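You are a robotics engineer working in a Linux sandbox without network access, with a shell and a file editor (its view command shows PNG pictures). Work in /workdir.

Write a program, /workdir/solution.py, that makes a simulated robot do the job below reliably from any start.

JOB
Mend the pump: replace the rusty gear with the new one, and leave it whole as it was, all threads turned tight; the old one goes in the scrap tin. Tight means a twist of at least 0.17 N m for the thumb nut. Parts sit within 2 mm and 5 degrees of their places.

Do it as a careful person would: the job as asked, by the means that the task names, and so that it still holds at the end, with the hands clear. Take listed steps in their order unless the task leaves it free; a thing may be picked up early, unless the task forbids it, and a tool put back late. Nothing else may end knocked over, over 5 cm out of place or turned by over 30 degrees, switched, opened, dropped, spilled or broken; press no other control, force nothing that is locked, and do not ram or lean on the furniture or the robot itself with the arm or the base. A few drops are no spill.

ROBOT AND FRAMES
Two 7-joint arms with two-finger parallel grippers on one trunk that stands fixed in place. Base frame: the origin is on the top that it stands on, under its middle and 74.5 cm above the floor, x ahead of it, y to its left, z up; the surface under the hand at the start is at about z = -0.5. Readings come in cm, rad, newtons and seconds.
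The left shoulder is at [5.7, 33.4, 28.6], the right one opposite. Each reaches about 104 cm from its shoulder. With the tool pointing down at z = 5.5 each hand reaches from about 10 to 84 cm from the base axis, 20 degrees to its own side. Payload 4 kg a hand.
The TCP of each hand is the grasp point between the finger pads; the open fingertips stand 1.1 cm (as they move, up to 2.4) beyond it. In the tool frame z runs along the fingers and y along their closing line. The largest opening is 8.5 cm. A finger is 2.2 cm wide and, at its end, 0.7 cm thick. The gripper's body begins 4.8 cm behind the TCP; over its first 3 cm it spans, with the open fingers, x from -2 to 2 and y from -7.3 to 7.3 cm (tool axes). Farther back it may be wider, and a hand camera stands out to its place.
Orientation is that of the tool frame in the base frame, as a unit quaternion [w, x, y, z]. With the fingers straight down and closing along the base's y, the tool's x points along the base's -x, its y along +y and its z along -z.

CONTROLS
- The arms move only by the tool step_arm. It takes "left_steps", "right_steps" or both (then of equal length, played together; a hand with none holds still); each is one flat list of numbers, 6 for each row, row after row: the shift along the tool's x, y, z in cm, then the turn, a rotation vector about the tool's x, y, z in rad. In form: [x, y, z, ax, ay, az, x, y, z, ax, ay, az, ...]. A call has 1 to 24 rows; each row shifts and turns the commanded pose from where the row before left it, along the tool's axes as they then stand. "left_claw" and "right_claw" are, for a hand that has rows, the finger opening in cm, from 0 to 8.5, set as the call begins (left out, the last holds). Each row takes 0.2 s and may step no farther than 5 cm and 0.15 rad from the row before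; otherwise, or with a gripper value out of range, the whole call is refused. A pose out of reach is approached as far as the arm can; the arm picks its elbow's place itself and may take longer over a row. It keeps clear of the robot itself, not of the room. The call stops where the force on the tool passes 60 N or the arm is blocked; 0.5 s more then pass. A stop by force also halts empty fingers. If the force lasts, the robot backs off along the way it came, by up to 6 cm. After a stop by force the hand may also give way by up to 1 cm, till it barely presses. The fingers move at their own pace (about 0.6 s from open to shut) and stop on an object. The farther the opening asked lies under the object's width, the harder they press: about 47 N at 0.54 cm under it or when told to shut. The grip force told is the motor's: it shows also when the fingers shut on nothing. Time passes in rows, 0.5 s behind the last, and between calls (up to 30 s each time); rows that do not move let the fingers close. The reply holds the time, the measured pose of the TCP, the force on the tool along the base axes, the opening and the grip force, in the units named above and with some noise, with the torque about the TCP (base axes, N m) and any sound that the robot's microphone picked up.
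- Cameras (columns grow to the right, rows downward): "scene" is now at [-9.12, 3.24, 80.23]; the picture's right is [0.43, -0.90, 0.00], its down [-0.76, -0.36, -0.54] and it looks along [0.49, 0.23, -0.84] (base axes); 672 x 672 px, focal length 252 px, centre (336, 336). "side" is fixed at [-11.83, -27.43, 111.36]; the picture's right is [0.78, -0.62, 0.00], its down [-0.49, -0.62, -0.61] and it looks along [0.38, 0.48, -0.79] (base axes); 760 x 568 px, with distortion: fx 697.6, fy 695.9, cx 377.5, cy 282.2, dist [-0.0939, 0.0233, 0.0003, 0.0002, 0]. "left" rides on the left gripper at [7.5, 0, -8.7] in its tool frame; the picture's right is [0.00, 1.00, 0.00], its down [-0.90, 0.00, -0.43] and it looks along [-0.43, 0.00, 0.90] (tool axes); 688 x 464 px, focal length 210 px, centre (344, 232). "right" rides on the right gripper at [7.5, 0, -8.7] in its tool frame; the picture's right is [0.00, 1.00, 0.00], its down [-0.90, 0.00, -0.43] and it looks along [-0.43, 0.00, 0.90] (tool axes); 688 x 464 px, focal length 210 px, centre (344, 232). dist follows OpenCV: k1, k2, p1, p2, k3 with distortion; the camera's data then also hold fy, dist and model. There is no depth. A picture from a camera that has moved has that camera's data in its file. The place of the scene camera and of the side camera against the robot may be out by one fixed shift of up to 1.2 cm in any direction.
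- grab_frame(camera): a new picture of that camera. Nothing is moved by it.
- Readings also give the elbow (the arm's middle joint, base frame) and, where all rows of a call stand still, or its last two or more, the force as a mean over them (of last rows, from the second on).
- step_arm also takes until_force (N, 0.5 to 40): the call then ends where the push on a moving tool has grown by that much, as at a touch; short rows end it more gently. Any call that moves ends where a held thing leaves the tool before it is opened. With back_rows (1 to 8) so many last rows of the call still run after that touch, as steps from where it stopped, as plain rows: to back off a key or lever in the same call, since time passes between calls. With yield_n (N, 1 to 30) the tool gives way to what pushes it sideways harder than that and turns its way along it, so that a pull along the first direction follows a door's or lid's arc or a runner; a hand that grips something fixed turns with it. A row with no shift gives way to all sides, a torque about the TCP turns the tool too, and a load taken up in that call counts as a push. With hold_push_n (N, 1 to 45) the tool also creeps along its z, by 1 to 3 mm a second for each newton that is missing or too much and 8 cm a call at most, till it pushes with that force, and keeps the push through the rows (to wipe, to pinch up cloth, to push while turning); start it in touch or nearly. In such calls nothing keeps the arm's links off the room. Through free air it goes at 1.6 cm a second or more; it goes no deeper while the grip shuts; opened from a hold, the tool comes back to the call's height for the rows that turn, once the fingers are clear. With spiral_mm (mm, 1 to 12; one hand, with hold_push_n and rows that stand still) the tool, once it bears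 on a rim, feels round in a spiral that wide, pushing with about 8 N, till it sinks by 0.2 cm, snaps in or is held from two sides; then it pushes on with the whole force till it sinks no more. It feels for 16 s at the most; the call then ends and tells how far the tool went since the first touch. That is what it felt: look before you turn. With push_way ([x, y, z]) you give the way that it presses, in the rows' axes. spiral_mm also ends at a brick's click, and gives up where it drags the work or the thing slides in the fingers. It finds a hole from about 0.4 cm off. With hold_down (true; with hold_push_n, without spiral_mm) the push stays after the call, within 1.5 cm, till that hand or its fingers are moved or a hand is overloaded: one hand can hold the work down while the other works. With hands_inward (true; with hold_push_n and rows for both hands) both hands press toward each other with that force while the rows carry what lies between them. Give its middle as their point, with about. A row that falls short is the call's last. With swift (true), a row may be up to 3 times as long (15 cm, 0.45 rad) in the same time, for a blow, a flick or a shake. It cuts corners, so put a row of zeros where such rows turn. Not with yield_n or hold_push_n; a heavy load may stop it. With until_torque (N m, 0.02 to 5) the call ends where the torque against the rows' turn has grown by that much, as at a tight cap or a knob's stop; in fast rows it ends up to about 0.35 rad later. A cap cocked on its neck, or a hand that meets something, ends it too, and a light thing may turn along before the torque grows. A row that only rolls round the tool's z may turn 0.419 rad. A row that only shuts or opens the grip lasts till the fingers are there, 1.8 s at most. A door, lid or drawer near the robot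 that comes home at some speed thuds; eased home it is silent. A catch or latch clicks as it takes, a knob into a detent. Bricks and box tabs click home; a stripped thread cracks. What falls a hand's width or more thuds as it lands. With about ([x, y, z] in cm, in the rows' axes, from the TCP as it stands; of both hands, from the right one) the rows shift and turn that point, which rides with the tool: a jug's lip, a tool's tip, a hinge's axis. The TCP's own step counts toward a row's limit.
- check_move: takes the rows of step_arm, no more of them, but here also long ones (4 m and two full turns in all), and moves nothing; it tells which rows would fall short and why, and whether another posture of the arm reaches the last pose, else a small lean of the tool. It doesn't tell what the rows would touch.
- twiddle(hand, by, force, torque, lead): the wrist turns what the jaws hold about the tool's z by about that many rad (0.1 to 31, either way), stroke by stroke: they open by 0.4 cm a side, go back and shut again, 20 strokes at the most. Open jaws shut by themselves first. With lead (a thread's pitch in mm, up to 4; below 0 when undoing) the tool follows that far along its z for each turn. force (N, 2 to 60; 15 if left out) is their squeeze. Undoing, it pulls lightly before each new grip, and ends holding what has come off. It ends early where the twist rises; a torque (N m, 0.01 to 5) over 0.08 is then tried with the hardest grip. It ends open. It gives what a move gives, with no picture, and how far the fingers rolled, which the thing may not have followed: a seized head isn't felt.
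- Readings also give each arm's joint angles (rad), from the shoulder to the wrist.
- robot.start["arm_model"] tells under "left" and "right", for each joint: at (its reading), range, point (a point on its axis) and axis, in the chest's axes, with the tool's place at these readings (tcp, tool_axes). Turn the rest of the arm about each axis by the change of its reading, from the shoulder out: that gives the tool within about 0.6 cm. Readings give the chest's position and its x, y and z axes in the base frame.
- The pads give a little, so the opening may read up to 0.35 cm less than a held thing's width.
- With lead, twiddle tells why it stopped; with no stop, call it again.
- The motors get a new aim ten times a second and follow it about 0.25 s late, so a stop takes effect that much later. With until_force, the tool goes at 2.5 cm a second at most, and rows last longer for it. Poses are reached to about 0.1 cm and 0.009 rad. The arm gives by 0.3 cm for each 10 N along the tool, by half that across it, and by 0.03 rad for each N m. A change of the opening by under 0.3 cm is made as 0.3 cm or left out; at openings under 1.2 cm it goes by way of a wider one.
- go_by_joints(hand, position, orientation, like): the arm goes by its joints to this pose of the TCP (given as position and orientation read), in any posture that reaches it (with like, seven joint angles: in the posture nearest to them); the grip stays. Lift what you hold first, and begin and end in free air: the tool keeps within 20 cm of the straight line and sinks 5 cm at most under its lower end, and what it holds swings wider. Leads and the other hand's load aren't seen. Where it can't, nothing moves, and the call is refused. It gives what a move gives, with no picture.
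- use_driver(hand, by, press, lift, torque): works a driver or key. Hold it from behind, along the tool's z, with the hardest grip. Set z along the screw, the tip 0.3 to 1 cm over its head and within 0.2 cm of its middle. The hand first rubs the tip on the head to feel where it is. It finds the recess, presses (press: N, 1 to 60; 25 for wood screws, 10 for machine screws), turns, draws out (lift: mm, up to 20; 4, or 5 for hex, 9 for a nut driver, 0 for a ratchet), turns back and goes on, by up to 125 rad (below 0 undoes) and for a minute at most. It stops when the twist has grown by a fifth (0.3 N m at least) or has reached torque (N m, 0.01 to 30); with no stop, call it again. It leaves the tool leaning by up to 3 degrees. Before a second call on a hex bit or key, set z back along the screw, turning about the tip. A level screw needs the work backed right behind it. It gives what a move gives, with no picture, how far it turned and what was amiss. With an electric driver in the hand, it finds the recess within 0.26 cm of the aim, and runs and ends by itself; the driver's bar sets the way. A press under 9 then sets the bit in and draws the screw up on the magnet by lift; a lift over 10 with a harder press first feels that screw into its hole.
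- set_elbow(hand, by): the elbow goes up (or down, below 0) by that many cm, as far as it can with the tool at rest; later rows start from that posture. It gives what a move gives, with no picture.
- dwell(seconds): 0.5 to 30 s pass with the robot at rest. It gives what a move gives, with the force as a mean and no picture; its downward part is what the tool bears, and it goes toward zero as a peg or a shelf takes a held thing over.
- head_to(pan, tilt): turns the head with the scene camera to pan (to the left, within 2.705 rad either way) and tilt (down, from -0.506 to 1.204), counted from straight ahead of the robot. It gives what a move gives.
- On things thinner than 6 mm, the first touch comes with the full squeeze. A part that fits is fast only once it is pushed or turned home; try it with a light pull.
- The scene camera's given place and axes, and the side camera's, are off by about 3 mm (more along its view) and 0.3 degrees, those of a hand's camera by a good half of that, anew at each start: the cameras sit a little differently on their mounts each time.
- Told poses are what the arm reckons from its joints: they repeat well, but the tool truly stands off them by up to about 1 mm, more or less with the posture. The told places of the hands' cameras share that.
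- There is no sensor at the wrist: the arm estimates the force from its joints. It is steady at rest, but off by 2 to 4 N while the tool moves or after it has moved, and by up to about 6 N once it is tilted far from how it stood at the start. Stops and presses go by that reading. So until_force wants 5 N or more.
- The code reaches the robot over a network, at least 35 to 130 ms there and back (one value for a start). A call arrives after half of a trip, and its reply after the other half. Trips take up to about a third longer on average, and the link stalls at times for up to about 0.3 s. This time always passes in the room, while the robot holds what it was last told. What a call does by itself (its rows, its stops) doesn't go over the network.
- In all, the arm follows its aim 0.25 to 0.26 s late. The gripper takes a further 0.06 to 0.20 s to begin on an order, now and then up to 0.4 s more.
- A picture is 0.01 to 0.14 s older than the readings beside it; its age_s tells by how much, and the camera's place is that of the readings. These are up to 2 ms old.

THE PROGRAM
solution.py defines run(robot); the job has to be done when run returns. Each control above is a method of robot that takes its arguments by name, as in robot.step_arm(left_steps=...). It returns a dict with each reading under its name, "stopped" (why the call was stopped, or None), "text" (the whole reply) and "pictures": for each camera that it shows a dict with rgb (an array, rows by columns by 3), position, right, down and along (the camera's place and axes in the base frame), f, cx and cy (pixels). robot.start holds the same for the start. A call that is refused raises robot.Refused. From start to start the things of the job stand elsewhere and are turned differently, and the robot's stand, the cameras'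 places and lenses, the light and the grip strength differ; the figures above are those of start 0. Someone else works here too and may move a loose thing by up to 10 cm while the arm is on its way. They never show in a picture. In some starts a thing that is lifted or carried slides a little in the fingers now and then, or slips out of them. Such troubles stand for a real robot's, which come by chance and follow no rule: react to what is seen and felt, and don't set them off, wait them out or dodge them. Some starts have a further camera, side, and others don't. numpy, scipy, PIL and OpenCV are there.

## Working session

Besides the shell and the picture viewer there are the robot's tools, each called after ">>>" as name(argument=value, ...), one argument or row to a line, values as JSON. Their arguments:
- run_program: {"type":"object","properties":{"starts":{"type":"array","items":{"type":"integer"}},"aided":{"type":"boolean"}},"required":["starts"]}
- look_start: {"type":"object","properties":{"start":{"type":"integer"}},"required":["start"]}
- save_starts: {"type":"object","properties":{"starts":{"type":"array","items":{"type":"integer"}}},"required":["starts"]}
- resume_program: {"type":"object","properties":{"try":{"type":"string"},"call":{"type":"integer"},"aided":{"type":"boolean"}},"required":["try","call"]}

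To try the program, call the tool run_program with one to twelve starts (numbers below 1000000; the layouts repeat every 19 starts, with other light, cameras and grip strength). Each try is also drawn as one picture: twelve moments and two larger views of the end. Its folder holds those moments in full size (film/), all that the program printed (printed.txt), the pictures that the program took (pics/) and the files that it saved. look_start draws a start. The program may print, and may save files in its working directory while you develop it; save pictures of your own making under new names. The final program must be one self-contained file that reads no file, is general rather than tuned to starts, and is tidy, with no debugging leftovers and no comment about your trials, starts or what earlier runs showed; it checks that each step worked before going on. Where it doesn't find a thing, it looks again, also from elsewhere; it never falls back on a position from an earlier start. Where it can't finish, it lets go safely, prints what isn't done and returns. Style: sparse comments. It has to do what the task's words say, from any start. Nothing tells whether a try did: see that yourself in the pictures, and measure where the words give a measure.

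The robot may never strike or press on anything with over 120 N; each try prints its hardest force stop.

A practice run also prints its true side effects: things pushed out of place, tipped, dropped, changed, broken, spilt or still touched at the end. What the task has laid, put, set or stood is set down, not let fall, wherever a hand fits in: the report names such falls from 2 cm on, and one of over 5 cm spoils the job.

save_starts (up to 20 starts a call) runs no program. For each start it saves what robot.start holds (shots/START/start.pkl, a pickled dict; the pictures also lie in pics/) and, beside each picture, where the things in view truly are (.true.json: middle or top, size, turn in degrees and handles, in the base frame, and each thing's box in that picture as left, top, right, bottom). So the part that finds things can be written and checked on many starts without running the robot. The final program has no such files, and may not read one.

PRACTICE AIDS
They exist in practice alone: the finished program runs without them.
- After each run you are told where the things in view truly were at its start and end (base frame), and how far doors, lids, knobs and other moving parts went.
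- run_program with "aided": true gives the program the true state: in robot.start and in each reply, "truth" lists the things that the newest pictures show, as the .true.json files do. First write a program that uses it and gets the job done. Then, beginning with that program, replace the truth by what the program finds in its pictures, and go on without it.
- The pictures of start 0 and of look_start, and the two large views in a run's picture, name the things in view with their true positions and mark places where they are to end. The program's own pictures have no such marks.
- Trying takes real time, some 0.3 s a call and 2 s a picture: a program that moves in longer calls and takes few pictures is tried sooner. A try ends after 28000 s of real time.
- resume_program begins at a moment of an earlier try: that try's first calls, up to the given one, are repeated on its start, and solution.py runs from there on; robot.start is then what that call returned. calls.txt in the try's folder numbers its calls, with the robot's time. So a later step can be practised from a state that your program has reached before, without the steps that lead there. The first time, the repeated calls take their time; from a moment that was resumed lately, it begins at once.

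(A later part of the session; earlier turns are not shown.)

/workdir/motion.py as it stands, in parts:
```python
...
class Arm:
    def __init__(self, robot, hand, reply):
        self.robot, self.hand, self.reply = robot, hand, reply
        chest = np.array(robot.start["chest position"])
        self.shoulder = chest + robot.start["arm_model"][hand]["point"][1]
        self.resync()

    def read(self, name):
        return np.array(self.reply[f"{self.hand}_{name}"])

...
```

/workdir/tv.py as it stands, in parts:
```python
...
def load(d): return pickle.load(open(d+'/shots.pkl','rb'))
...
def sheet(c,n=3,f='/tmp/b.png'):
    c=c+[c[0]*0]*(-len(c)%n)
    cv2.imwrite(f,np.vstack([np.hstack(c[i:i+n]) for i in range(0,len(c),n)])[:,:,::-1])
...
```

```bash
cd /workdir && cat vision.py
```

```text
def frame(p, R=np.eye(3)):
    T = np.eye(4)
    T[:3, :3], T[:3, 3] = R, p
    return T


def carry(T, points):
    return np.asarray(points, float) @ T[:3, :3].T + T[:3, 3]


def outline(x, y, half_x, half_y, radius, z, gap=0.25):
    """Points and tangents round a rectangle grown by radius: a disc, a slot or a plate."""
    fine = []
    for quarter, (sx, sy) in enumerate([(1, 1), (-1, 1), (-1, -1), (1, -1)]):
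        angle = (quarter + np.linspace(0, 1, 16)) * np.pi / 2
        fine += zip(x + sx * half_x + radius * np.cos(angle), y + sy * half_y + radius * np.sin(angle))
    return resample(np.array(fine), z, gap)


def resample(loop, z, gap):
    loop = np.c_[loop, np.full(len(loop), z)]
    loop = np.r_[loop, loop[:1]]
    run = np.r_[0, np.cumsum(np.linalg.norm(np.diff(loop, axis=0), axis=1))]
    count = 12 * int(np.ceil(run[-1] / gap / 12))
    marks = (np.arange(count) + 0.5) * run[-1] / count
    before, after = (np.stack([np.interp(marks + d, run, c) for c in loop.T], 1) for d in (-0.02, 0.02))
    return np.c_[(before + after) / 2, (after - before) / 0.04]


def hidden(points, eye, solids):
    """Which points the solids (x, y, half x, half y, radius, foot, top) hide from the eye."""
    ray = eye - points + 1e-9
    out = np.zeros(len(points), bool)
    for x, y, hx, hy, radius, foot, top in solids:
        low = ([x - hx - radius, y - hy - radius, foot + 0.03] - points) / ray
        high = ([x + hx + radius, y + hy + radius, top - 0.03] - points) / ray
        enter = np.maximum(np.minimum(low, high).max(1), 0)
        leave = np.minimum(np.maximum(low, high).min(1), 1)
        for share in np.linspace(0, 1, 7):
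            q = points + (enter + share * (leave - enter))[:, None] * ray
            beyond = np.maximum(np.abs(q[:, :2] - [x, y]) - [hx, hy], 0)
            out |= (enter < leave) & (np.hypot(*beyond.T) < radius - 0.02)
    return out


def sample(image, pixels):
    flat = np.float32(pixels).reshape(-1, 2)
    padded = np.resize(flat, (len(flat) // 1024 + 1, 1024, 2))
    values = cv2.remap(image, padded, None, cv2.INTER_LINEAR)
    return values.reshape((-1,) + image.shape[2:])[:len(flat)].reshape(pixels.shape[:-1] + image.shape[2:])


def blur(image, sigma):
    return cv2.GaussianBlur(np.float32(image), (0, 0), sigma)


class View:
    """A picture with its camera. mount is the camera's error on its mount: shift, then turn."""

    def __init__(self, picture, mount=np.zeros(6), hand=None):
        axes = np.array([picture[name] for name in ("right", "down", "along")]).T
        self.told, self.mount, self.hand = frame(picture["position"], axes), mount, hand
        self.focal, self.centre = picture["f"], np.array([picture["cx"], picture["cy"]]) - 0.5
        self.size = np.array(picture["rgb"].shape[1::-1])
        self.rgb = blur(picture["rgb"], 0.7)
        self.tone = np.sqrt(self.rgb + 8)
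        gy, gx = np.gradient(self.tone, axis=(0, 1))
        xx, yy, xy = (blur((a * b).sum(2), 0.7) for a, b in ((gx, gx), (gy, gy), (gx, gy)))
        self.grain = np.dstack([xx - yy, 2 * xy]) / (xx + yy + 0.06)[..., None]

    @property
    def camera(self):
        return self.told @ frame(self.mount[:3], rot(self.mount[3:]))

    def project(self, points):
        q = carry(np.linalg.inv(self.camera), points)
        return self.centre + self.focal * q[..., :2] / np.maximum(q[..., 2:], 0.5)

    def sees(self, points):
        """Which points lie in the picture and not behind the gripper."""
        pixels = self.project(points)
        inside = ((pixels > 6) & (pixels < self.size - 7)).all(-1)
        if self.hand is None:
            return inside
        pose, opening = self.hand
        back = np.linalg.inv(pose)
        return inside & ~hidden(carry(back, points), carry(back, self.camera[:3, 3]), gripper(opening))

    def edges(self, part, pose, others=()):
        """The part's visible edges: points, their pixels and their normals in the picture."""
        eye = self.camera[:3, 3]
        edges = part.edges(carry(np.linalg.inv(pose), eye))
        points, ahead = carry(pose, edges[:, :3]), carry(pose, edges[:, :3] + 0.01 * edges[:, 3:])
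        keep = self.sees(points)
        for other, place in others:
            back = np.linalg.inv(place)
            keep &= ~hidden(carry(back, points), carry(back, eye), other.solids)
        pixels = self.project(points[keep])
        along = self.project(ahead[keep]) - pixels
        along /= np.linalg.norm(along, axis=1, keepdims=True) + 1e-12
        return points[keep], pixels, np.c_[-along[:, 1], along[:, 0]]

    def agreement(self, pixels, normals):
        """1 where the picture has an edge that runs as expected, down to -1 where one runs across."""
        wanted = np.c_[normals[:, 0] ** 2 - normals[:, 1] ** 2, 2 * normals[:, 0] * normals[:, 1]]
        return (sample(self.grain, pixels) * wanted).sum(-1)

    def edge_offsets(self, pixels, normals, span):
        """How far along each normal the nearest clear edge lies, and how much to trust it."""
        steps = np.arange(-span - 1, span + 1.01, 0.5)
        profile = sample(self.tone, pixels[:, None] + steps[:, None] * normals[:, None])
        slope = np.linalg.norm(profile[:, 2:] - profile[:, :-2], axis=2)
        left, middle, right, steps = slope[:, :-2], slope[:, 1:-1], slope[:, 2:], steps[2:-2]
        peaks = middle * (middle >= left) * (middle > right)
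        best = np.arange(len(pixels)), (peaks * np.exp(-0.7 * (steps / span) ** 2)).argmax(1)
        bend = np.maximum(2 * middle[best] - left[best] - right[best], 1e-6)
        offsets = steps[best[1]] + np.clip(0.25 * (right[best] - left[best]) / bend, -0.25, 0.25)
        aligned = np.clip(self.agreement(pixels + offsets[:, None] * normals, normals), 0, 1)
        return offsets, aligned * np.minimum(peaks[best] / 0.8, 1)


def fingertip(opening):
    return 2.4 - 1.3 * (opening / 8.5) ** 2.3


def gripper(opening):
    tip, solids = fingertip(opening), [(0, 0, 0, 1, 3.7, -14, -6.0)]
    for side in (-1, 1):
        solids.append((0, side * (opening / 2 + 0.6), 1.1, 0.6, 0.12, tip - 3.9, tip + 0.15))
        solids.append((0, side * (opening / 2 + 2.2), 1.5, 1.9, 0.2, -7, tip - 2.8))
    return solids


class Part:
    """A rigid shape: its sharp edges, the solids that it is made of, and how it can lie on a top.

    rests lists the tilt of its axis and the height of its middle for each way of lying.
    """

    def __init__(self, name, rims, solids, middle=0.0, period=0.0, rests=()):
        self.name, self.rims, self.solids = name, np.vstack(rims), solids
        self.middle, self.period, self.rests = middle, period, rests

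    def edges(self, eye):
        edges = [self.rims]
        for x, y, hx, hy, radius, foot, top in self.solids:
            reach = apart(eye, (x, y))
            if hx == hy == 0 and radius < min(1.3, reach):
                for side in (-1, 1):
                    flank = [x, y, 0] + radius * level(bearing(eye - [x, y, 0]) + side * np.arccos(radius / reach))
                    edges += [np.r_[flank + z * UP, UP] for z in np.arange(foot + 0.2, top - 0.15, 0.3)]
        edges = np.vstack(edges)
        return edges[~hidden(edges[:, :3], eye, self.solids)]

    def centre(self, pose):
        return carry(pose, self.middle * UP)


def disc(x, y, radius, z, gap=0.2):
    return outline(x, y, 0, 0, radius, z, gap)


def teeth(z, gap):
    flank = [(1.39, 0.19), (1.72, 0.2), (1.92, 0.14), (2.08, 0.06)]
    tooth = np.array([(r, -w, 0) for r, w in flank] + [(r, w, 0) for r, w in flank[::-1]])
    return resample(np.vstack([tooth @ rot(UP * k * TOOTH).T for k in range(12)])[:, :2], z, gap)


# The parts' sizes in cm. The pump's x axis runs from the drive gear to the gear that is changed.
STUDS = [(4.5, -2.6), (-4.5, 2.6), (-4.5, -2.6), (4.5, 2.6)]
AXLE, TOOTH, PITCH = 1.8, np.pi / 6, 0.125
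GEAR_SEAT, COVER_SEAT, NUT_SEAT, THREAD_TOP, STUD_TOP = 0.5, 3.2, 4.0, 4.8, 5.5
POCKETS = np.vstack([disc(x, 0, 2.18, COVER_SEAT) for x in (-AXLE, AXLE)])

BODY = Part(
    "pump body",
    [outline(0, 0, 4.8, 2.8, 0.8, COVER_SEAT, 0.35), POCKETS[np.hypot(abs(POCKETS[:, 0]) - AXLE, POCKETS[:, 1]) > 2.15]],
    [(0, 0, 4.8, 2.8, 0.8, 0, COVER_SEAT)] + [(x, y, 0, 0, 0.38, COVER_SEAT, STUD_TOP) for x, y in STUDS],
)
COVER = Part(
    "cover",
    [outline(0, 0, 4.8, 2.8, 0.8, 0.78, 0.35), outline(0, 0, AXLE, 0, 1.2, 2.28, 0.5)]
    + [disc(x, 0, 0.67, 2.3) for x in (-AXLE, AXLE)] + [disc(x, y, 0.47, 0.8, 0.3) for x, y in STUDS],
    [(0, 0, 4.8, 2.8, 0.8, 0, 0.8), (0, 0, AXLE, 0, 1.2, 0.8, 2.3)],
    middle=0.8, period=np.pi, rests=[(0, 0.8)],
)
NUT = Part(
    "thumb nut",
    [disc(0, 0, 1.17, 2.37), disc(0, 0, 0.46, 2.4, 0.13), disc(0, 0, 1.19, 1.15, 0.35), disc(0, 0, 0.7, 0), disc(0, 0, 0.46, 0)],
    [(0, 0, 0, 0, 1.19, 1.15, 2.37), (0, 0, 0, 0, 0.7, 0, 1.15)],
    middle=1.2, rests=[(0, 1.2), (90, 1.2), (66, 1.13), (180, 1.2)],
)
GEAR = Part(
    "gear",
    [teeth(2.68, 0.2), disc(0, 0, 0.57, 4.67), teeth(1.0, 0.5), disc(0, 0, 0.55, 0)],
    [(0, 0, 0, 0, 1.95, 1.0, 2.68), (0, 0, 0, 0, 0.6, 2.68, 4.67), (0, 0, 0, 0, 0.6, 0, 1.0)],
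    middle=1.85, period=TOOTH, rests=[(0, 1.85), (31, 1.83), (90, 2.03), (128, 2.15), (180, 2.85)],
)

LEVEL = np.array([1, 1, 1, 0, 0, 0.2])
FREE = np.array([1, 1, 1, 0.2, 0.2, 0.2])
MOUNT = np.array([0.2, 0.2, 0.3, 0.003, 0.003, 0.003])


def match(views, part, pose, others=()):
    """How well the pictures show the part at this pose: about 0 for nothing, 1 at best."""
    votes = np.concatenate([view.agreement(*view.edges(part, pose, others)[1:]) for view in views])
    return votes.sum() / max(len(votes), 20 * len(views))


def refine(views, part, pose, freedom=LEVEL, others=(), spans=(4, 3, 2, 1.5, 1.5), mount=None):
    """Pull the part's edges onto the pictures' edges; with mount, calibrate the camera as well.

    freedom is how far the pose may go along and about the base axes.
    """
    loose = np.r_[freedom, MOUNT * (mount is not None)] + 1e-7
    moved = np.r_[np.zeros(6), np.zeros(6) if mount is None else mount]
    for span in spans:
        slopes, offsets, trust, pivot = [], [], [], part.centre(pose)
        for view in views:
            points, pixels, normals = view.edges(part, pose, others)
            offset, weight = view.edge_offsets(pixels, normals, span)
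            pull = np.stack([((view.project(points + 0.01 * e) - pixels) * normals).sum(1) for e in np.eye(3)], 1) / 0.01
            axes, eye = view.camera[:3, :3], view.camera[:3, 3]
            slopes.append(np.c_[pull, np.cross(points - pivot, pull), -pull @ axes, -np.cross(points - eye, pull) @ axes])
            offsets.append(offset)
            trust.append(weight)
        slopes, offsets, trust = np.vstack(slopes) * loose, np.concatenate(offsets), np.concatenate(trust)
        change = np.zeros(12)
        for _ in range(5):
            weighted = slopes.T * trust / (1 + ((offsets - slopes @ change) / (0.3 * span)) ** 2)
            change = np.linalg.solve(weighted @ slopes + np.eye(12), weighted @ offsets - moved / loose)
        change *= loose
        moved += change
        pose = frame(pivot + change[:3], rot(change[3:6])) @ frame(-pivot) @ pose
        if mount is not None:
            mount += change[6:]
    return pose
```

```bash
cd /workdir && cat dev.py tv.py t1.py exp_full.py; nproc; free -g
```

```text
import pickle, time
class Guard:
    def __init__(s, robot, calls=600, secs=900):
        s._r, s._n, s._t, s.count = robot, calls, time.time() + secs, 0
        s.start, s.Refused = robot.start, robot.Refused
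    def __getattr__(s, k):
        s.count += 1
        if s.count > s._n or time.time() > s._t: raise SystemExit('guard')
        return getattr(s._r, k)
def extra(r):
    return [l for l in r['text'].split('\n') if not l.startswith(('left_','right_','chest','head','t:', 'right joints', 'left joints'))]
SHOTS = []
T0 = time.time()
def shot(a, name):
    r = a.robot.grab_frame(camera=a.hand)
    SHOTS.append(dict(r['pictures'][a.hand], name=name, p=a.p, R=a.R, w=a.width, truth=r.get('truth')))
    return r.get('truth')
def say(a, tag):
    r, h = a.reply, a.hand
    print(a.robot.count, tag, 't', r['t'], 'z', r[h+'_position'][2], 'e', np.round(a.p - a.aim, 2), np.round(rotvec(a.R @ a.aim_R.T), 3), 'F', r[h+'_force'], 'Tz', r[h+'_ft_torque'][2], 'w', r[h+'_gripper_width'], r[h+'_finger_force'], 'j7', r[h+'_joint angles'][6], extra(r) or '')
def save():
    print('real', time.time() - T0)
    pickle.dump(SHOTS, open('shots.pkl', 'wb'))
exec(open('motion.py').read()+open('vision.py').read())
import pickle,glob,time,sys
np.set_printoptions(precision=3,suppress=True,linewidth=200)
def load(d): return pickle.load(open(d+'/shots.pkl','rb'))
def mk(s,m): return View(s,m,(frame(s['p'],s['R']),s['w']))
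def tpose(s,name,k=0):
    t=[t for t in s['truth'] if t['name']==name][k]
    return frame([*t['centre'][:2],t['centre'][2]-t['size'][2]/2],rot(UP*np.radians(t['yaw'])))
def draw(v,items,half=90,k=2.6,others=()):
    c=v.project(items[0][0].centre(items[0][1]))
    M=np.array([[k,0,k*(half-c[0])],[0,k,k*(half-c[1])]])
    im=cv2.warpAffine(np.uint8(v.rgb),M,(int(2*half*k),)*2,flags=cv2.INTER_CUBIC)
    for part,pose in items:
        for u in v.edges(part,pose,others)[1]:
            cv2.circle(im,tuple(np.int32((M@np.r_[u,1])*16)),12,(0,255,0),-1,cv2.LINE_AA,4)
    return im
def sheet(c,n=3,f='/tmp/b.png'):
    c=c+[c[0]*0]*(-len(c)%n)
    cv2.imwrite(f,np.vstack([np.hstack(c[i:i+n]) for i in range(0,len(c),n)])[:,:,::-1])
def calib(S):
    m=np.zeros(6)
    sh=[s for s in S if s['name']=='pump']; V=[mk(s,m) for s in sh]
    T=T0=tpose(sh[0],'pump cover')
    for sp in ((6,5,4,3),(2,1.5,1.5)):
        nuts=[(NUT,T@frame([x,y,0.9])) for x,y in STUDS]
        T=refine(V,COVER,T,LEVEL,nuts,sp,m)
    return m,V,T,T0,nuts,sh
def err(T,T0,per=360): return np.r_[T[:3,3]-T0[:3,3],wrap(np.degrees(bearing(T[:3,0])-bearing(T0[:3,0])),per)]
exec(open('tv.py').read())
ims=[]
for d in sorted(glob.glob('runs/00[79]*')):
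    S=load(d); t=time.time()
    m,V,T,T0,nuts,sh=calib(S)
    N=[refine(V,NUT,p,[1,1,1,0,0,0],[(COVER,T)]) for _,p in nuts]
    L=np.array([(np.linalg.inv(T)@n)[:3,3]-[x,y,0.8] for n,(x,y) in zip(N,STUDS)])
    tn=[min([t for t in sh[0]['truth'] if t['name']=='thumb nut'],key=lambda t:apart(t['centre'],n[:3,3])) for n in N]
    ph=[((t['yaw']-np.degrees(bearing(T0[:3,0]))+1)%360)/360*.125 for t in tn]
    print(d[9:],m[:3].round(2),(m[3:]*1000).round(),err(T,T0).round(2),round(match(V,COVER,T,nuts),2),np.abs(L[:,:2]).max().round(3),wrap(L[:,2]-ph,.125),min(round(match(V,NUT,n,[(COVER,T)]),2) for n in N))
    ims.append(draw(V[1],[(COVER,T)]+[(NUT,n) for n in N],110,2.3,[(NUT,n) for n in N]))
sheet(ims[:6])

def run(robot):
    try: job(Guard(robot, 700, 3300))
    finally: save()

def job(robot):
    T = {t['name']: t for t in robot.start['truth']}
    F = {}
    def upd(truth):
        for t in truth: T[t['name']] = t
        b = T['pump body']; F['c'] = np.r_[b['centre'][:2], b['foot_top_z'][0]]; F['yaw'] = np.radians(b['yaw'])
        return truth
    upd([])
    P = lambda u, v, w: F['c'] + rot(UP * F['yaw']) @ [u, v, w]
    arms = sorted([Arm(robot, h, robot.start) for h in ('left', 'right')], key=lambda a: abs(apart(a.shoulder, F['c']) - 47))
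    a, idle = arms
    print(a.hand)
    side = np.sign(idle.shoulder[1])
    cands = [idle.shoulder + 36 * level(side * x) + 16 * UP for x in np.arange(-0.3, 1.4, 0.1)]
    cands = [p for p in cands if (rot(-UP * F['yaw']) @ (p - F['c']))[1] < 22] or [idle.p + 10 * UP]
    idle.move(cands[-1], tool(idle.heading + idle.outward(cands[-1]) - idle.outward(idle.p))); say(idle, 'park')
    zb = F['c'][2]
    def at(p, z): return np.r_[p[:2], zb + z]
    def views(p, name, rels, z=9.6, back=3.0):
        for rel in rels:
            h = a.outward(p) + rel
            a.move(at(p - back * level(h), z), tool(h), claw=8.5); a.rest(1)
            tr = upd(shot(a, name))
        return tr
    def near_heading(p, h, period):
        o = a.outward(p)
        c = [x for x in wrap(h - o, period) + period * np.arange(-12, 13) if abs(x) < 2.6]
        return o + min(c, key=lambda x: abs(x - a.wrist(a.aim, a.heading)))
    def show(tr, name): print('    ', [(t['centre'], t['yaw'], t['tilt']) for t in tr if t['name'] == name])
    def lower(z, tag, f=6):
        a.move(at(a.aim, z + 0.4))
        a.move(at(a.aim, z - 0.5), pace=0.15, until_force=f); say(a, tag)
    a.move(at(F['c'], 22), tool(a.outward(F['c']) + np.clip(a.wrist(a.aim, a.heading), -2.4, 2.4))); a.rest(1); shot(a, 'over')
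    s = np.sign(a.wrist(a.aim, a.heading))
    views(F['c'], 'pump', s * np.array([2.36, 0.8, -0.8, -2.36]))
    studs = [(4.5, -2.6), (-4.5, 2.6), (-4.5, -2.6), (4.5, 2.6)]
    taken = [(np.array(T['new gear']['centre']), 4), (P(-12.5, 4.5, 0), 2), (P(14.7, 1.5, 0), 2), (P(-3, 0, 0), 7), (P(3, 0, 0), 7), (P(-23.5, 1.5, 0), 8)]
    def spot(src, r):
        c = [P(u, v, 0) for u in np.arange(-30, 31) for v in np.arange(-9, 10)]
        c = [p for p in c if all(apart(p, q) > r + k for q, k in taken) and 30 < apart(p, a.shoulder) < 66 and apart(p, idle.shoulder) > 21 and apart(p, [0, 0]) > 20]
        p = min(c, key=lambda p: apart(p, src)); taken.append((p, r)); return p
    S = 2.8
    places = []
    for u, v in studs:
        tr = views(F['c'], 'pump1', [-2.36])
        n = min([t for t in tr if t['name'] == 'thumb nut'], key=lambda t: apart(t['centre'], P(u, v, 0)))
        p = (P(u, v, 0) + n['centre']) / 2; top = n['foot_top_z'][1] - zb
        a.move(at(p, 10), tool(a.outward(p) - S), claw=3.3); a.settle()
        print(robot.check_move(**{a.hand + '_steps': [0, 0, 2.4, 0, 0, 0] + [0, 0, 0, 0, 0, -0.4] * 14})['text'])
        a.move(at(p, top + 1.2), until_force=8); say(a, 'down')
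        z0 = top
        for i in range(10):
            a.twist(-2 * S, -2 * S / 6.283 * 0.125, claw=0); top += 2 * S / 6.283 * 0.125; say(a, 'undo')
            if top > 7.12:
                a.step([[0, 0, -0.3, 0, 0, 0]] + [STILL] * 3); say(a, 'pull')
                if a.read('force')[2] > -4: break
            a.claw(3.3)
            a.move(at(p, top + 1.2), tool(a.outward(p) - S)); say(a, 'back')
        else: return
        a.move(at(p, 11.4), until_force=10); say(a, 'lift'); show(shot(a, 'heldnut'), 'thumb nut')
        q = spot(p, 3); places.append(q)
        a.move(at(q, 11.4), tool(a.outward(q) + 2.4)); say(a, 'carry')
        lower(3.7, 'set'); shot(a, 'setnut')
        a.claw(3.6); a.move(at(q, 10), tool(a.heading)); a.settle(); show(shot(a, 'leftnut'), 'thumb nut')
    views(F['c'], 'covered', [2.36, 0.8])
    a.move(at(F['c'], 10), tool(near_heading(F['c'], F['yaw'], np.pi)), claw=3.6); a.settle()
    hc = a.heading - F['yaw']
    a.move(at(F['c'], 6.65), until_force=8); say(a, 'down'); a.claw(0); say(a, 'grip'); shot(a, 'gripcover')
    a.move(at(F['c'], 11.2), until_force=12); say(a, 'lift'); show(shot(a, 'heldcover'), 'pump cover')
    qc = spot(F['c'], 6.8)
    a.move(at(qc, 11.2)); lower(3.45, 'set'); a.claw(3.8); a.move(at(qc, 10), tool(a.heading)); a.settle()
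    views(F['c'], 'open', [2.36, 0.8, -0.8])
    p = (P(1.8, 0, 0) + T['rusty gear']['centre']) / 2
    a.move(at(p, 10), tool(near_heading(p, F['yaw'], np.pi)), claw=2.4); a.settle()
    a.move(at(p, 5.9), until_force=8); say(a, 'down'); a.claw(0); say(a, 'grip'); shot(a, 'gripold')
    a.move(at(p, 12.8), until_force=12); say(a, 'lift'); show(shot(a, 'heldold'), 'rusty gear')
    q = np.array(T['scrap tin']['centre']); d = apart(q, a.shoulder)
    tilt = np.arcsin(np.clip((d - 66) / 31, 0, 0.7))
    R = tool(a.outward(q), -tilt * level(a.outward(q) + np.pi / 2))
    a.move(at(q, 13), R); say(a, 'tin'); shot(a, 'tin')
    a.move(at(q, 7.5)); a.move(at(q, 4), pace=0.2, until_force=6); say(a, 'set')
    a.claw(3); a.move(at(q, 13)); a.settle(); show(shot(a, 'tin'), 'rusty gear')
    a.move(at(F['c'], 13), tool(a.outward(F['c'])))
    tr = views(F['c'], 'empty', [0.8, -0.8, -2.36]); show(tr, 'drive gear')
    for k in range(3):
        g = np.array(T['new gear']['centre'])
        show(views(g, 'gear', [-2.0, 0, 2.0] if k == 0 else [1.0]), 'new gear')
        if apart(g, T['new gear']['centre']) < 0.2: break
    g = np.array(T['new gear']['centre'])
    p = P(1.8, 0, 0); h1 = a.outward(p) + wrap(F['yaw'] - a.outward(p), np.pi)
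    want = 2 * F['yaw'] + np.radians(15 - T['drive gear']['yaw'])
    h0 = h1 + wrap(np.radians(T['new gear']['yaw']) - want, np.pi / 6)
    a.move(at(g, 9), tool(h0), claw=2.6); a.settle()
    a.move(at(g, 5.4), until_force=8); say(a, 'down'); a.claw(0); say(a, 'grip'); shot(a, 'gripnew')
    a.move(at(g, 12.8)); a.move(at(p, 12.8), tool(h1)); a.move(at(p, 9)); a.settle(); say(a, 'over'); show(shot(a, 'heldnew'), 'new gear')
    a.move(at(p, 5.5), pace=0.25, until_force=6); say(a, 'insert')
    if a.p[2] - zb > 6.1:
        show(shot(a, 'stuck'), 'new gear')
        a.step([STILL] * 2, hold_push_n=8, spiral_mm=2); say(a, 'spiral')
    a.claw(2.4); a.move(at(p, 10), tool(a.heading)); a.settle()
    tr = views(F['c'], 'mended', [0.8, -0.8]); show(tr, 'new gear'); show(tr, 'drive gear')
    if T['new gear']['foot_top_z'][0] - zb > 0.7: return
    show(views(qc, 'cover', [-2.0, 0, 2.0]), 'pump cover')
    c = np.array(T['pump cover']['centre'])
    if apart(c, qc) < 0.15: c = (c + qc) / 2
    a.move(at(c, 8), tool(np.radians(T['pump cover']['yaw']) + hc), claw=3.6); a.settle()
    a.move(at(c, 3.45), until_force=8); a.claw(0); say(a, 'grip'); shot(a, 'gripcover')
    a.move(at(c, 11.2)); a.move(at(F['c'], 11.2), tool(F['yaw'] + hc)); a.settle(); show(shot(a, 'heldcover'), 'pump cover')
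    a.move(at(F['c'], 6.3), pace=0.25, until_force=7); say(a, 'insert')
    if a.p[2] - zb > 6.85:
        show(shot(a, 'stuck'), 'pump cover')
        a.step([STILL] * 2, hold_push_n=8, spiral_mm=2); say(a, 'spiral')
    a.claw(3.6); a.move(at(F['c'], 10), tool(a.heading)); a.settle()
    show(views(F['c'], 'covered', [0.8, -0.8]), 'pump cover')
    if T['pump cover']['foot_top_z'][0] - zb > 3.4: return
    for k, ((u, v), q) in enumerate(zip(studs, places)):
        tr = views(q, 'nut', [-0.8, -2.4], z=8.6)
        n = min([t for t in tr if t['name'] == 'thumb nut' and t['centre'][2] < zb + 2], key=lambda t: apart(t['centre'], q))
        c = np.array(n['centre']); print(n)
        if n['tilt'] > 5: continue
        if apart(c, q) < 0.15: c = (c + q) / 2
        a.move(at(c, 7), tool(a.outward(c) - S), claw=3.6); a.settle()
        a.move(at(c, 3.6), until_force=8); a.claw(0); say(a, 'grip')
        p = P(u, v, 0)
        a.move(at(c, 11)); a.move(at(p, 11), tool(a.outward(p) - S)); a.move(at(p, 9.5)); a.settle(); show(shot(a, 'heldnut'), 'thumb nut')
        a.move(at(p, 8.0), pace=0.15, until_force=5); say(a, 'on')
        if a.p[2] - zb > 8.7:
            a.step([STILL] * 2, hold_push_n=6, spiral_mm=2); say(a, 'spiral'); a.resync()
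        z = a.p[2] - zb
        for i in range(10):
            stop = a.twist(2 * S, 2 * S / 6.283 * 0.125, claw=0, **(dict(until_torque=0.15 + 0.05 * k) if k else {})); z = max(7.6, z - 0.111); say(a, 'do')
            if i in (0, 1) or stop or i > 6:
                a.rest(5); say(a, 'rest'); show([t for t in shot(a, 'screw') if apart(t.get('centre', [0, 0]), p) < 1], 'thumb nut')
            a.claw(3.3)
            if stop or i > 6: a.rest(5); say(a, 'free')
            if i >= 8 or (stop and i > 6): break
            a.move(at(p, z), tool(a.outward(p) - S)); say(a, 'back')
        a.move(at(p, 10), tool(a.heading)); a.settle()
        views(F['c'], 'pump2', [0.8])
    a.move(at(F['c'], 20))
2
               total        used        free      shared  buff/cache   available
Mem:               3           0           3           0           0           3
Swap:              0           0           0
```

View /workdir/start0/pics/000_scene.png

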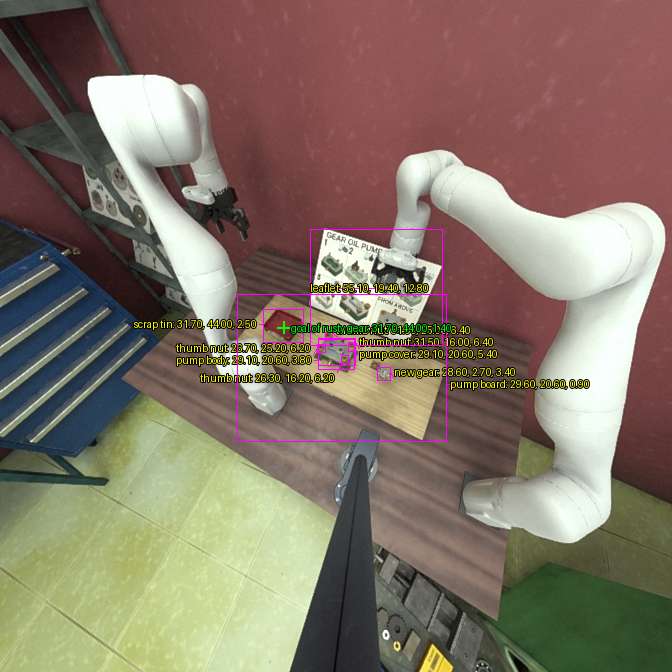

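```bash
cd /workdir && cat > t2.py <<'E'
exec(open('tv.py').read())
ims=[]
for n in range(20):
    s=pickle.load(open(f'shots/{n}/start.pkl','rb'))
    im=s['pictures']['scene']['rgb'].copy()
    cv2.putText(im,str(n),(10,40),0,1.3,(255,255,0),3)
    ims.append(cv2.resize(im,(400,400),interpolation=cv2.INTER_AREA))
    if n<3: print({k:(v if k not in('pictures','arm_model','text') else '') for k,v in s.items()}, {k:v for k,v in s['pictures']['scene'].items() if k!='rgb'})
sheet(ims,5,'/tmp/a.png')
E
python t2.py; ls shots/0 shots/0/pics; cat shots/0/pics/*scene*.true.json | head -c 3000
```

```text
{'stopped': None, 'text': '', 't': 0.0, 'left_position': [41.14, 63.0, 30.49], 'left_orientation': [0.0, 0.0, 1.0, 0.0], 'left_force': [0.1, 0.0, -0.1], 'left_ft_torque': [-0.01, 0.02, -0.03], 'left_gripper_width': 8.53, 'left_finger_force': 0.1, 'left_joint angles': [-0.635, 0.372, 0.11, 1.401, -0.04, 1.368, -2.396], 'left_elbow': [18.1, 42.59, 67.71], 'right_position': [45.1, 9.09, 25.74], 'right_orientation': [0.0, 0.0, 1.0, 0.0], 'right_force': [0.0, 0.3, -0.1], 'right_ft_torque': [-0.04, 0.0, 0.0], 'right_gripper_width': 8.53, 'right_finger_force': 0.1, 'right_joint angles': [0.829, 0.677, 0.017, 1.045, -0.01, 1.421, 2.328], 'right_elbow': [24.21, -14.0, 61.4], 'chest position': [0.01, -0.01, 28.57], 'chest axes': [[1.0, -0.0001, 0.0], [0.0001, 1.0, 0.0], [0.0, 0.0, 1.0]], 'head pan, tilt': [0.44, 1.002], 'pictures': '', 'arm_model': ''} {'position': array([-9.12,  3.24, 80.23]), 'right': array([ 0.426, -0.905,  0.   ]), 'down': array([-0.763, -0.359, -0.538]), 'along': array([ 0.487,  0.229, -0.843]), 'f': 251.5, 'cx': 336.0, 'cy': 336.0, 'age_s': 0.069}
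{'stopped': None, 'text': '', 't': 0.0, 'left_position': [43.61, 45.03, 35.52], 'left_orientation': [0.001, 0.0, 1.0, 0.0], 'left_force': [0.2, -0.1, 0.0], 'left_ft_torque': [0.02, 0.01, 0.0], 'left_gripper_width': 8.53, 'left_finger_force': 0.1, 'left_joint angles': [0.426, 0.258, 0.977, 1.506, -0.215, 1.489, -2.588], 'left_elbow': [16.6, 29.1, 69.1], 'right_position': [37.54, 2.17, 33.04], 'right_orientation': [0.0, 0.0, 1.0, 0.001], 'right_force': [0.1, 0.0, -0.1], 'right_ft_torque': [0.0, 0.01, 0.01], 'right_gripper_width': 8.53, 'right_finger_force': 0.1, 'right_joint angles': [0.848, 0.387, 0.019, 1.295, -0.007, 1.457, 2.311], 'right_elbow': [16.99, -21.38, 67.5], 'chest position': [0.0, -0.0, 28.58], 'chest axes': [[1.0, 0.0005, 0.0], [-0.0005, 1.0, 0.0], [0.0, 0.0, 1.0]], 'head pan, tilt': [0.37, 1.136], 'pictures': '', 'arm_model': ''} {'position': array([-9.88,  2.37, 79.28]), 'right': array([ 0.363, -0.932,  0.   ]), 'down': array([-0.845, -0.329, -0.421]), 'along': array([ 0.392,  0.153, -0.907]), 'f': 319.9, 'cx': 336.0, 'cy': 336.0, 'age_s': 0.044}
{'stopped': None, 'text': '', 't': 0.0, 'left_position': [42.4, 46.23, 27.08], 'left_orientation': [0.001, 0.0, 1.0, 0.0], 'left_force': [0.0, -0.5, 0.0], 'left_ft_torque': [0.05, -0.01, -0.01], 'left_gripper_width': 8.52, 'left_finger_force': 0.0, 'left_joint angles': [0.332, 0.284, 0.887, 1.744, -0.236, 1.222, -2.525], 'left_elbow': [17.9, 29.69, 68.81], 'right_position': [37.61, 1.79, 27.01], 'right_orientation': [0.0, 0.001, 1.0, 0.0], 'right_force': [-0.2, -0.4, 0.0], 'right_ft_torque': [0.06, -0.02, 0.0], 'right_gripper_width': 8.52, 'right_finger_force': 0.2, 'right_joint angles': [0.831, 0.414, 0.002, 1.452, -0.002, 1.276, 2.311], 'right_elbow': [17.81, -20.92, 67.11], 'chest position': [-0.0, -0.0, 28.58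], 'chest axes': [[1.0, 0.0, 0.0], [0.0, 1.0, 0.0], [0.0, 0.0, 1.0]], 'head pan, tilt': [0.447, 1.087], 'pictures': '', 'arm_model': ''} {'position': array([-9.73,  3.  , 79.61]), 'right': array([ 0.432, -0.902,  0.   ]), 'down': array([-0.799, -0.383, -0.465]), 'along': array([ 0.419,  0.201, -0.885]), 'f': 307.5, 'cx': 336.0, 'cy': 336.0, 'age_s': 0.11}
shots/0:
pics
start.pkl

shots/0/pics:
000_left.json
000_left.png
000_left.true.json
000_right.json
000_right.png
000_right.true.json
000_scene.json
000_scene.png
000_scene.true.json
000_side.json
000_side.png
000_side.true.json
{"time_s": 0.0, "things": [{"name": "drive gear", "centre": [29.2, 22.4, 4.6], "size": [4.2, 4.2, 6.2], "yaw": -93.0, "tilt": 0, "foot_top_z": [1.5, 7.7]}, {"name": "new gear", "centre": [28.6, 2.7, 3.4], "size": [4.2, 4.2, 4.7], "yaw": 55.0, "tilt": 0, "foot_top_z": [1.0, 5.7], "box": [377, 367, 390, 380]}, {"name": "pump cover", "centre": [29.1, 20.6, 5.4], "size": [11.2, 7.2, 2.3], "yaw": -93.0, "tilt": 0, "foot_top_z": [4.2, 6.5], "box": [318, 338, 355, 365]}, {"name": "thumb nut", "centre": [26.7, 25.2, 6.2], "size": [2.4, 2.4, 2.4], "yaw": -93.0, "tilt": 0, "foot_top_z": [5.0, 7.4], "box": [317, 344, 325, 352]}, {"name": "thumb nut", "centre": [31.9, 25.0, 6.4], "size": [2.4, 2.4, 2.4], "yaw": -10.0, "tilt": 0, "foot_top_z": [5.2, 7.6], "box": [325, 332, 332, 340]}, {"name": "thumb nut", "centre": [26.3, 16.2, 6.2], "size": [2.4, 2.4, 2.4], "yaw": -93.0, "tilt": 0, "foot_top_z": [5.0, 7.4], "box": [341, 355, 348, 363]}, {"name": "thumb nut", "centre": [31.5, 16.0, 6.4], "size": [2.4, 2.4, 2.4], "yaw": 98.0, "tilt": 0, "foot_top_z": [5.2, 7.6], "box": [348, 342, 355, 351]}, {"name": "rusty gear", "centre": [29.0, 18.8, 3.9], "size": [4.2, 4.2, 4.7], "yaw": -78.0, "tilt": 0, "foot_top_z": [1.5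, 6.2]}, {"name": "pump scrap", "top": [31.7, 44.0, 1.4], "size": [11.4, 9.4], "yaw": -93.0}, {"name": "leaflet", "centre": [55.1, 19.4, 12.8], "size": [42.0, 19.3, 26.5], "yaw": -93.0, "tilt": 0, "foot_top_z": [-0.5, 26.1], "box": [310, 229, 442, 345]}, {"name": "pump body", "centre": [29.1, 20.6, 3.8], "size": [11.2, 12.0, 5.5], "yaw": -93.0, "tilt": 0, "foot_top_z": [1.0, 6.5], "box": [318, 339, 354, 369]}, {"name": "pump board", "centre": [29.6, 20.6, 0.9], "size": [72.0, 28.0, 2.7], "yaw": -93.0, "tilt": 0, "foot_top_z": [-0.5, 2.2], "box": [237, 294, 446, 441]}, {"name": "scrap tin", "centre": [31.7, 44.0, 2.5], "size": [12.0, 10.0, 3.0], "yaw": -93.0, "tilt": 0, "foot_top_z": [1.0, 4.0], "box": [263, 309, 303, 342]}]}
```

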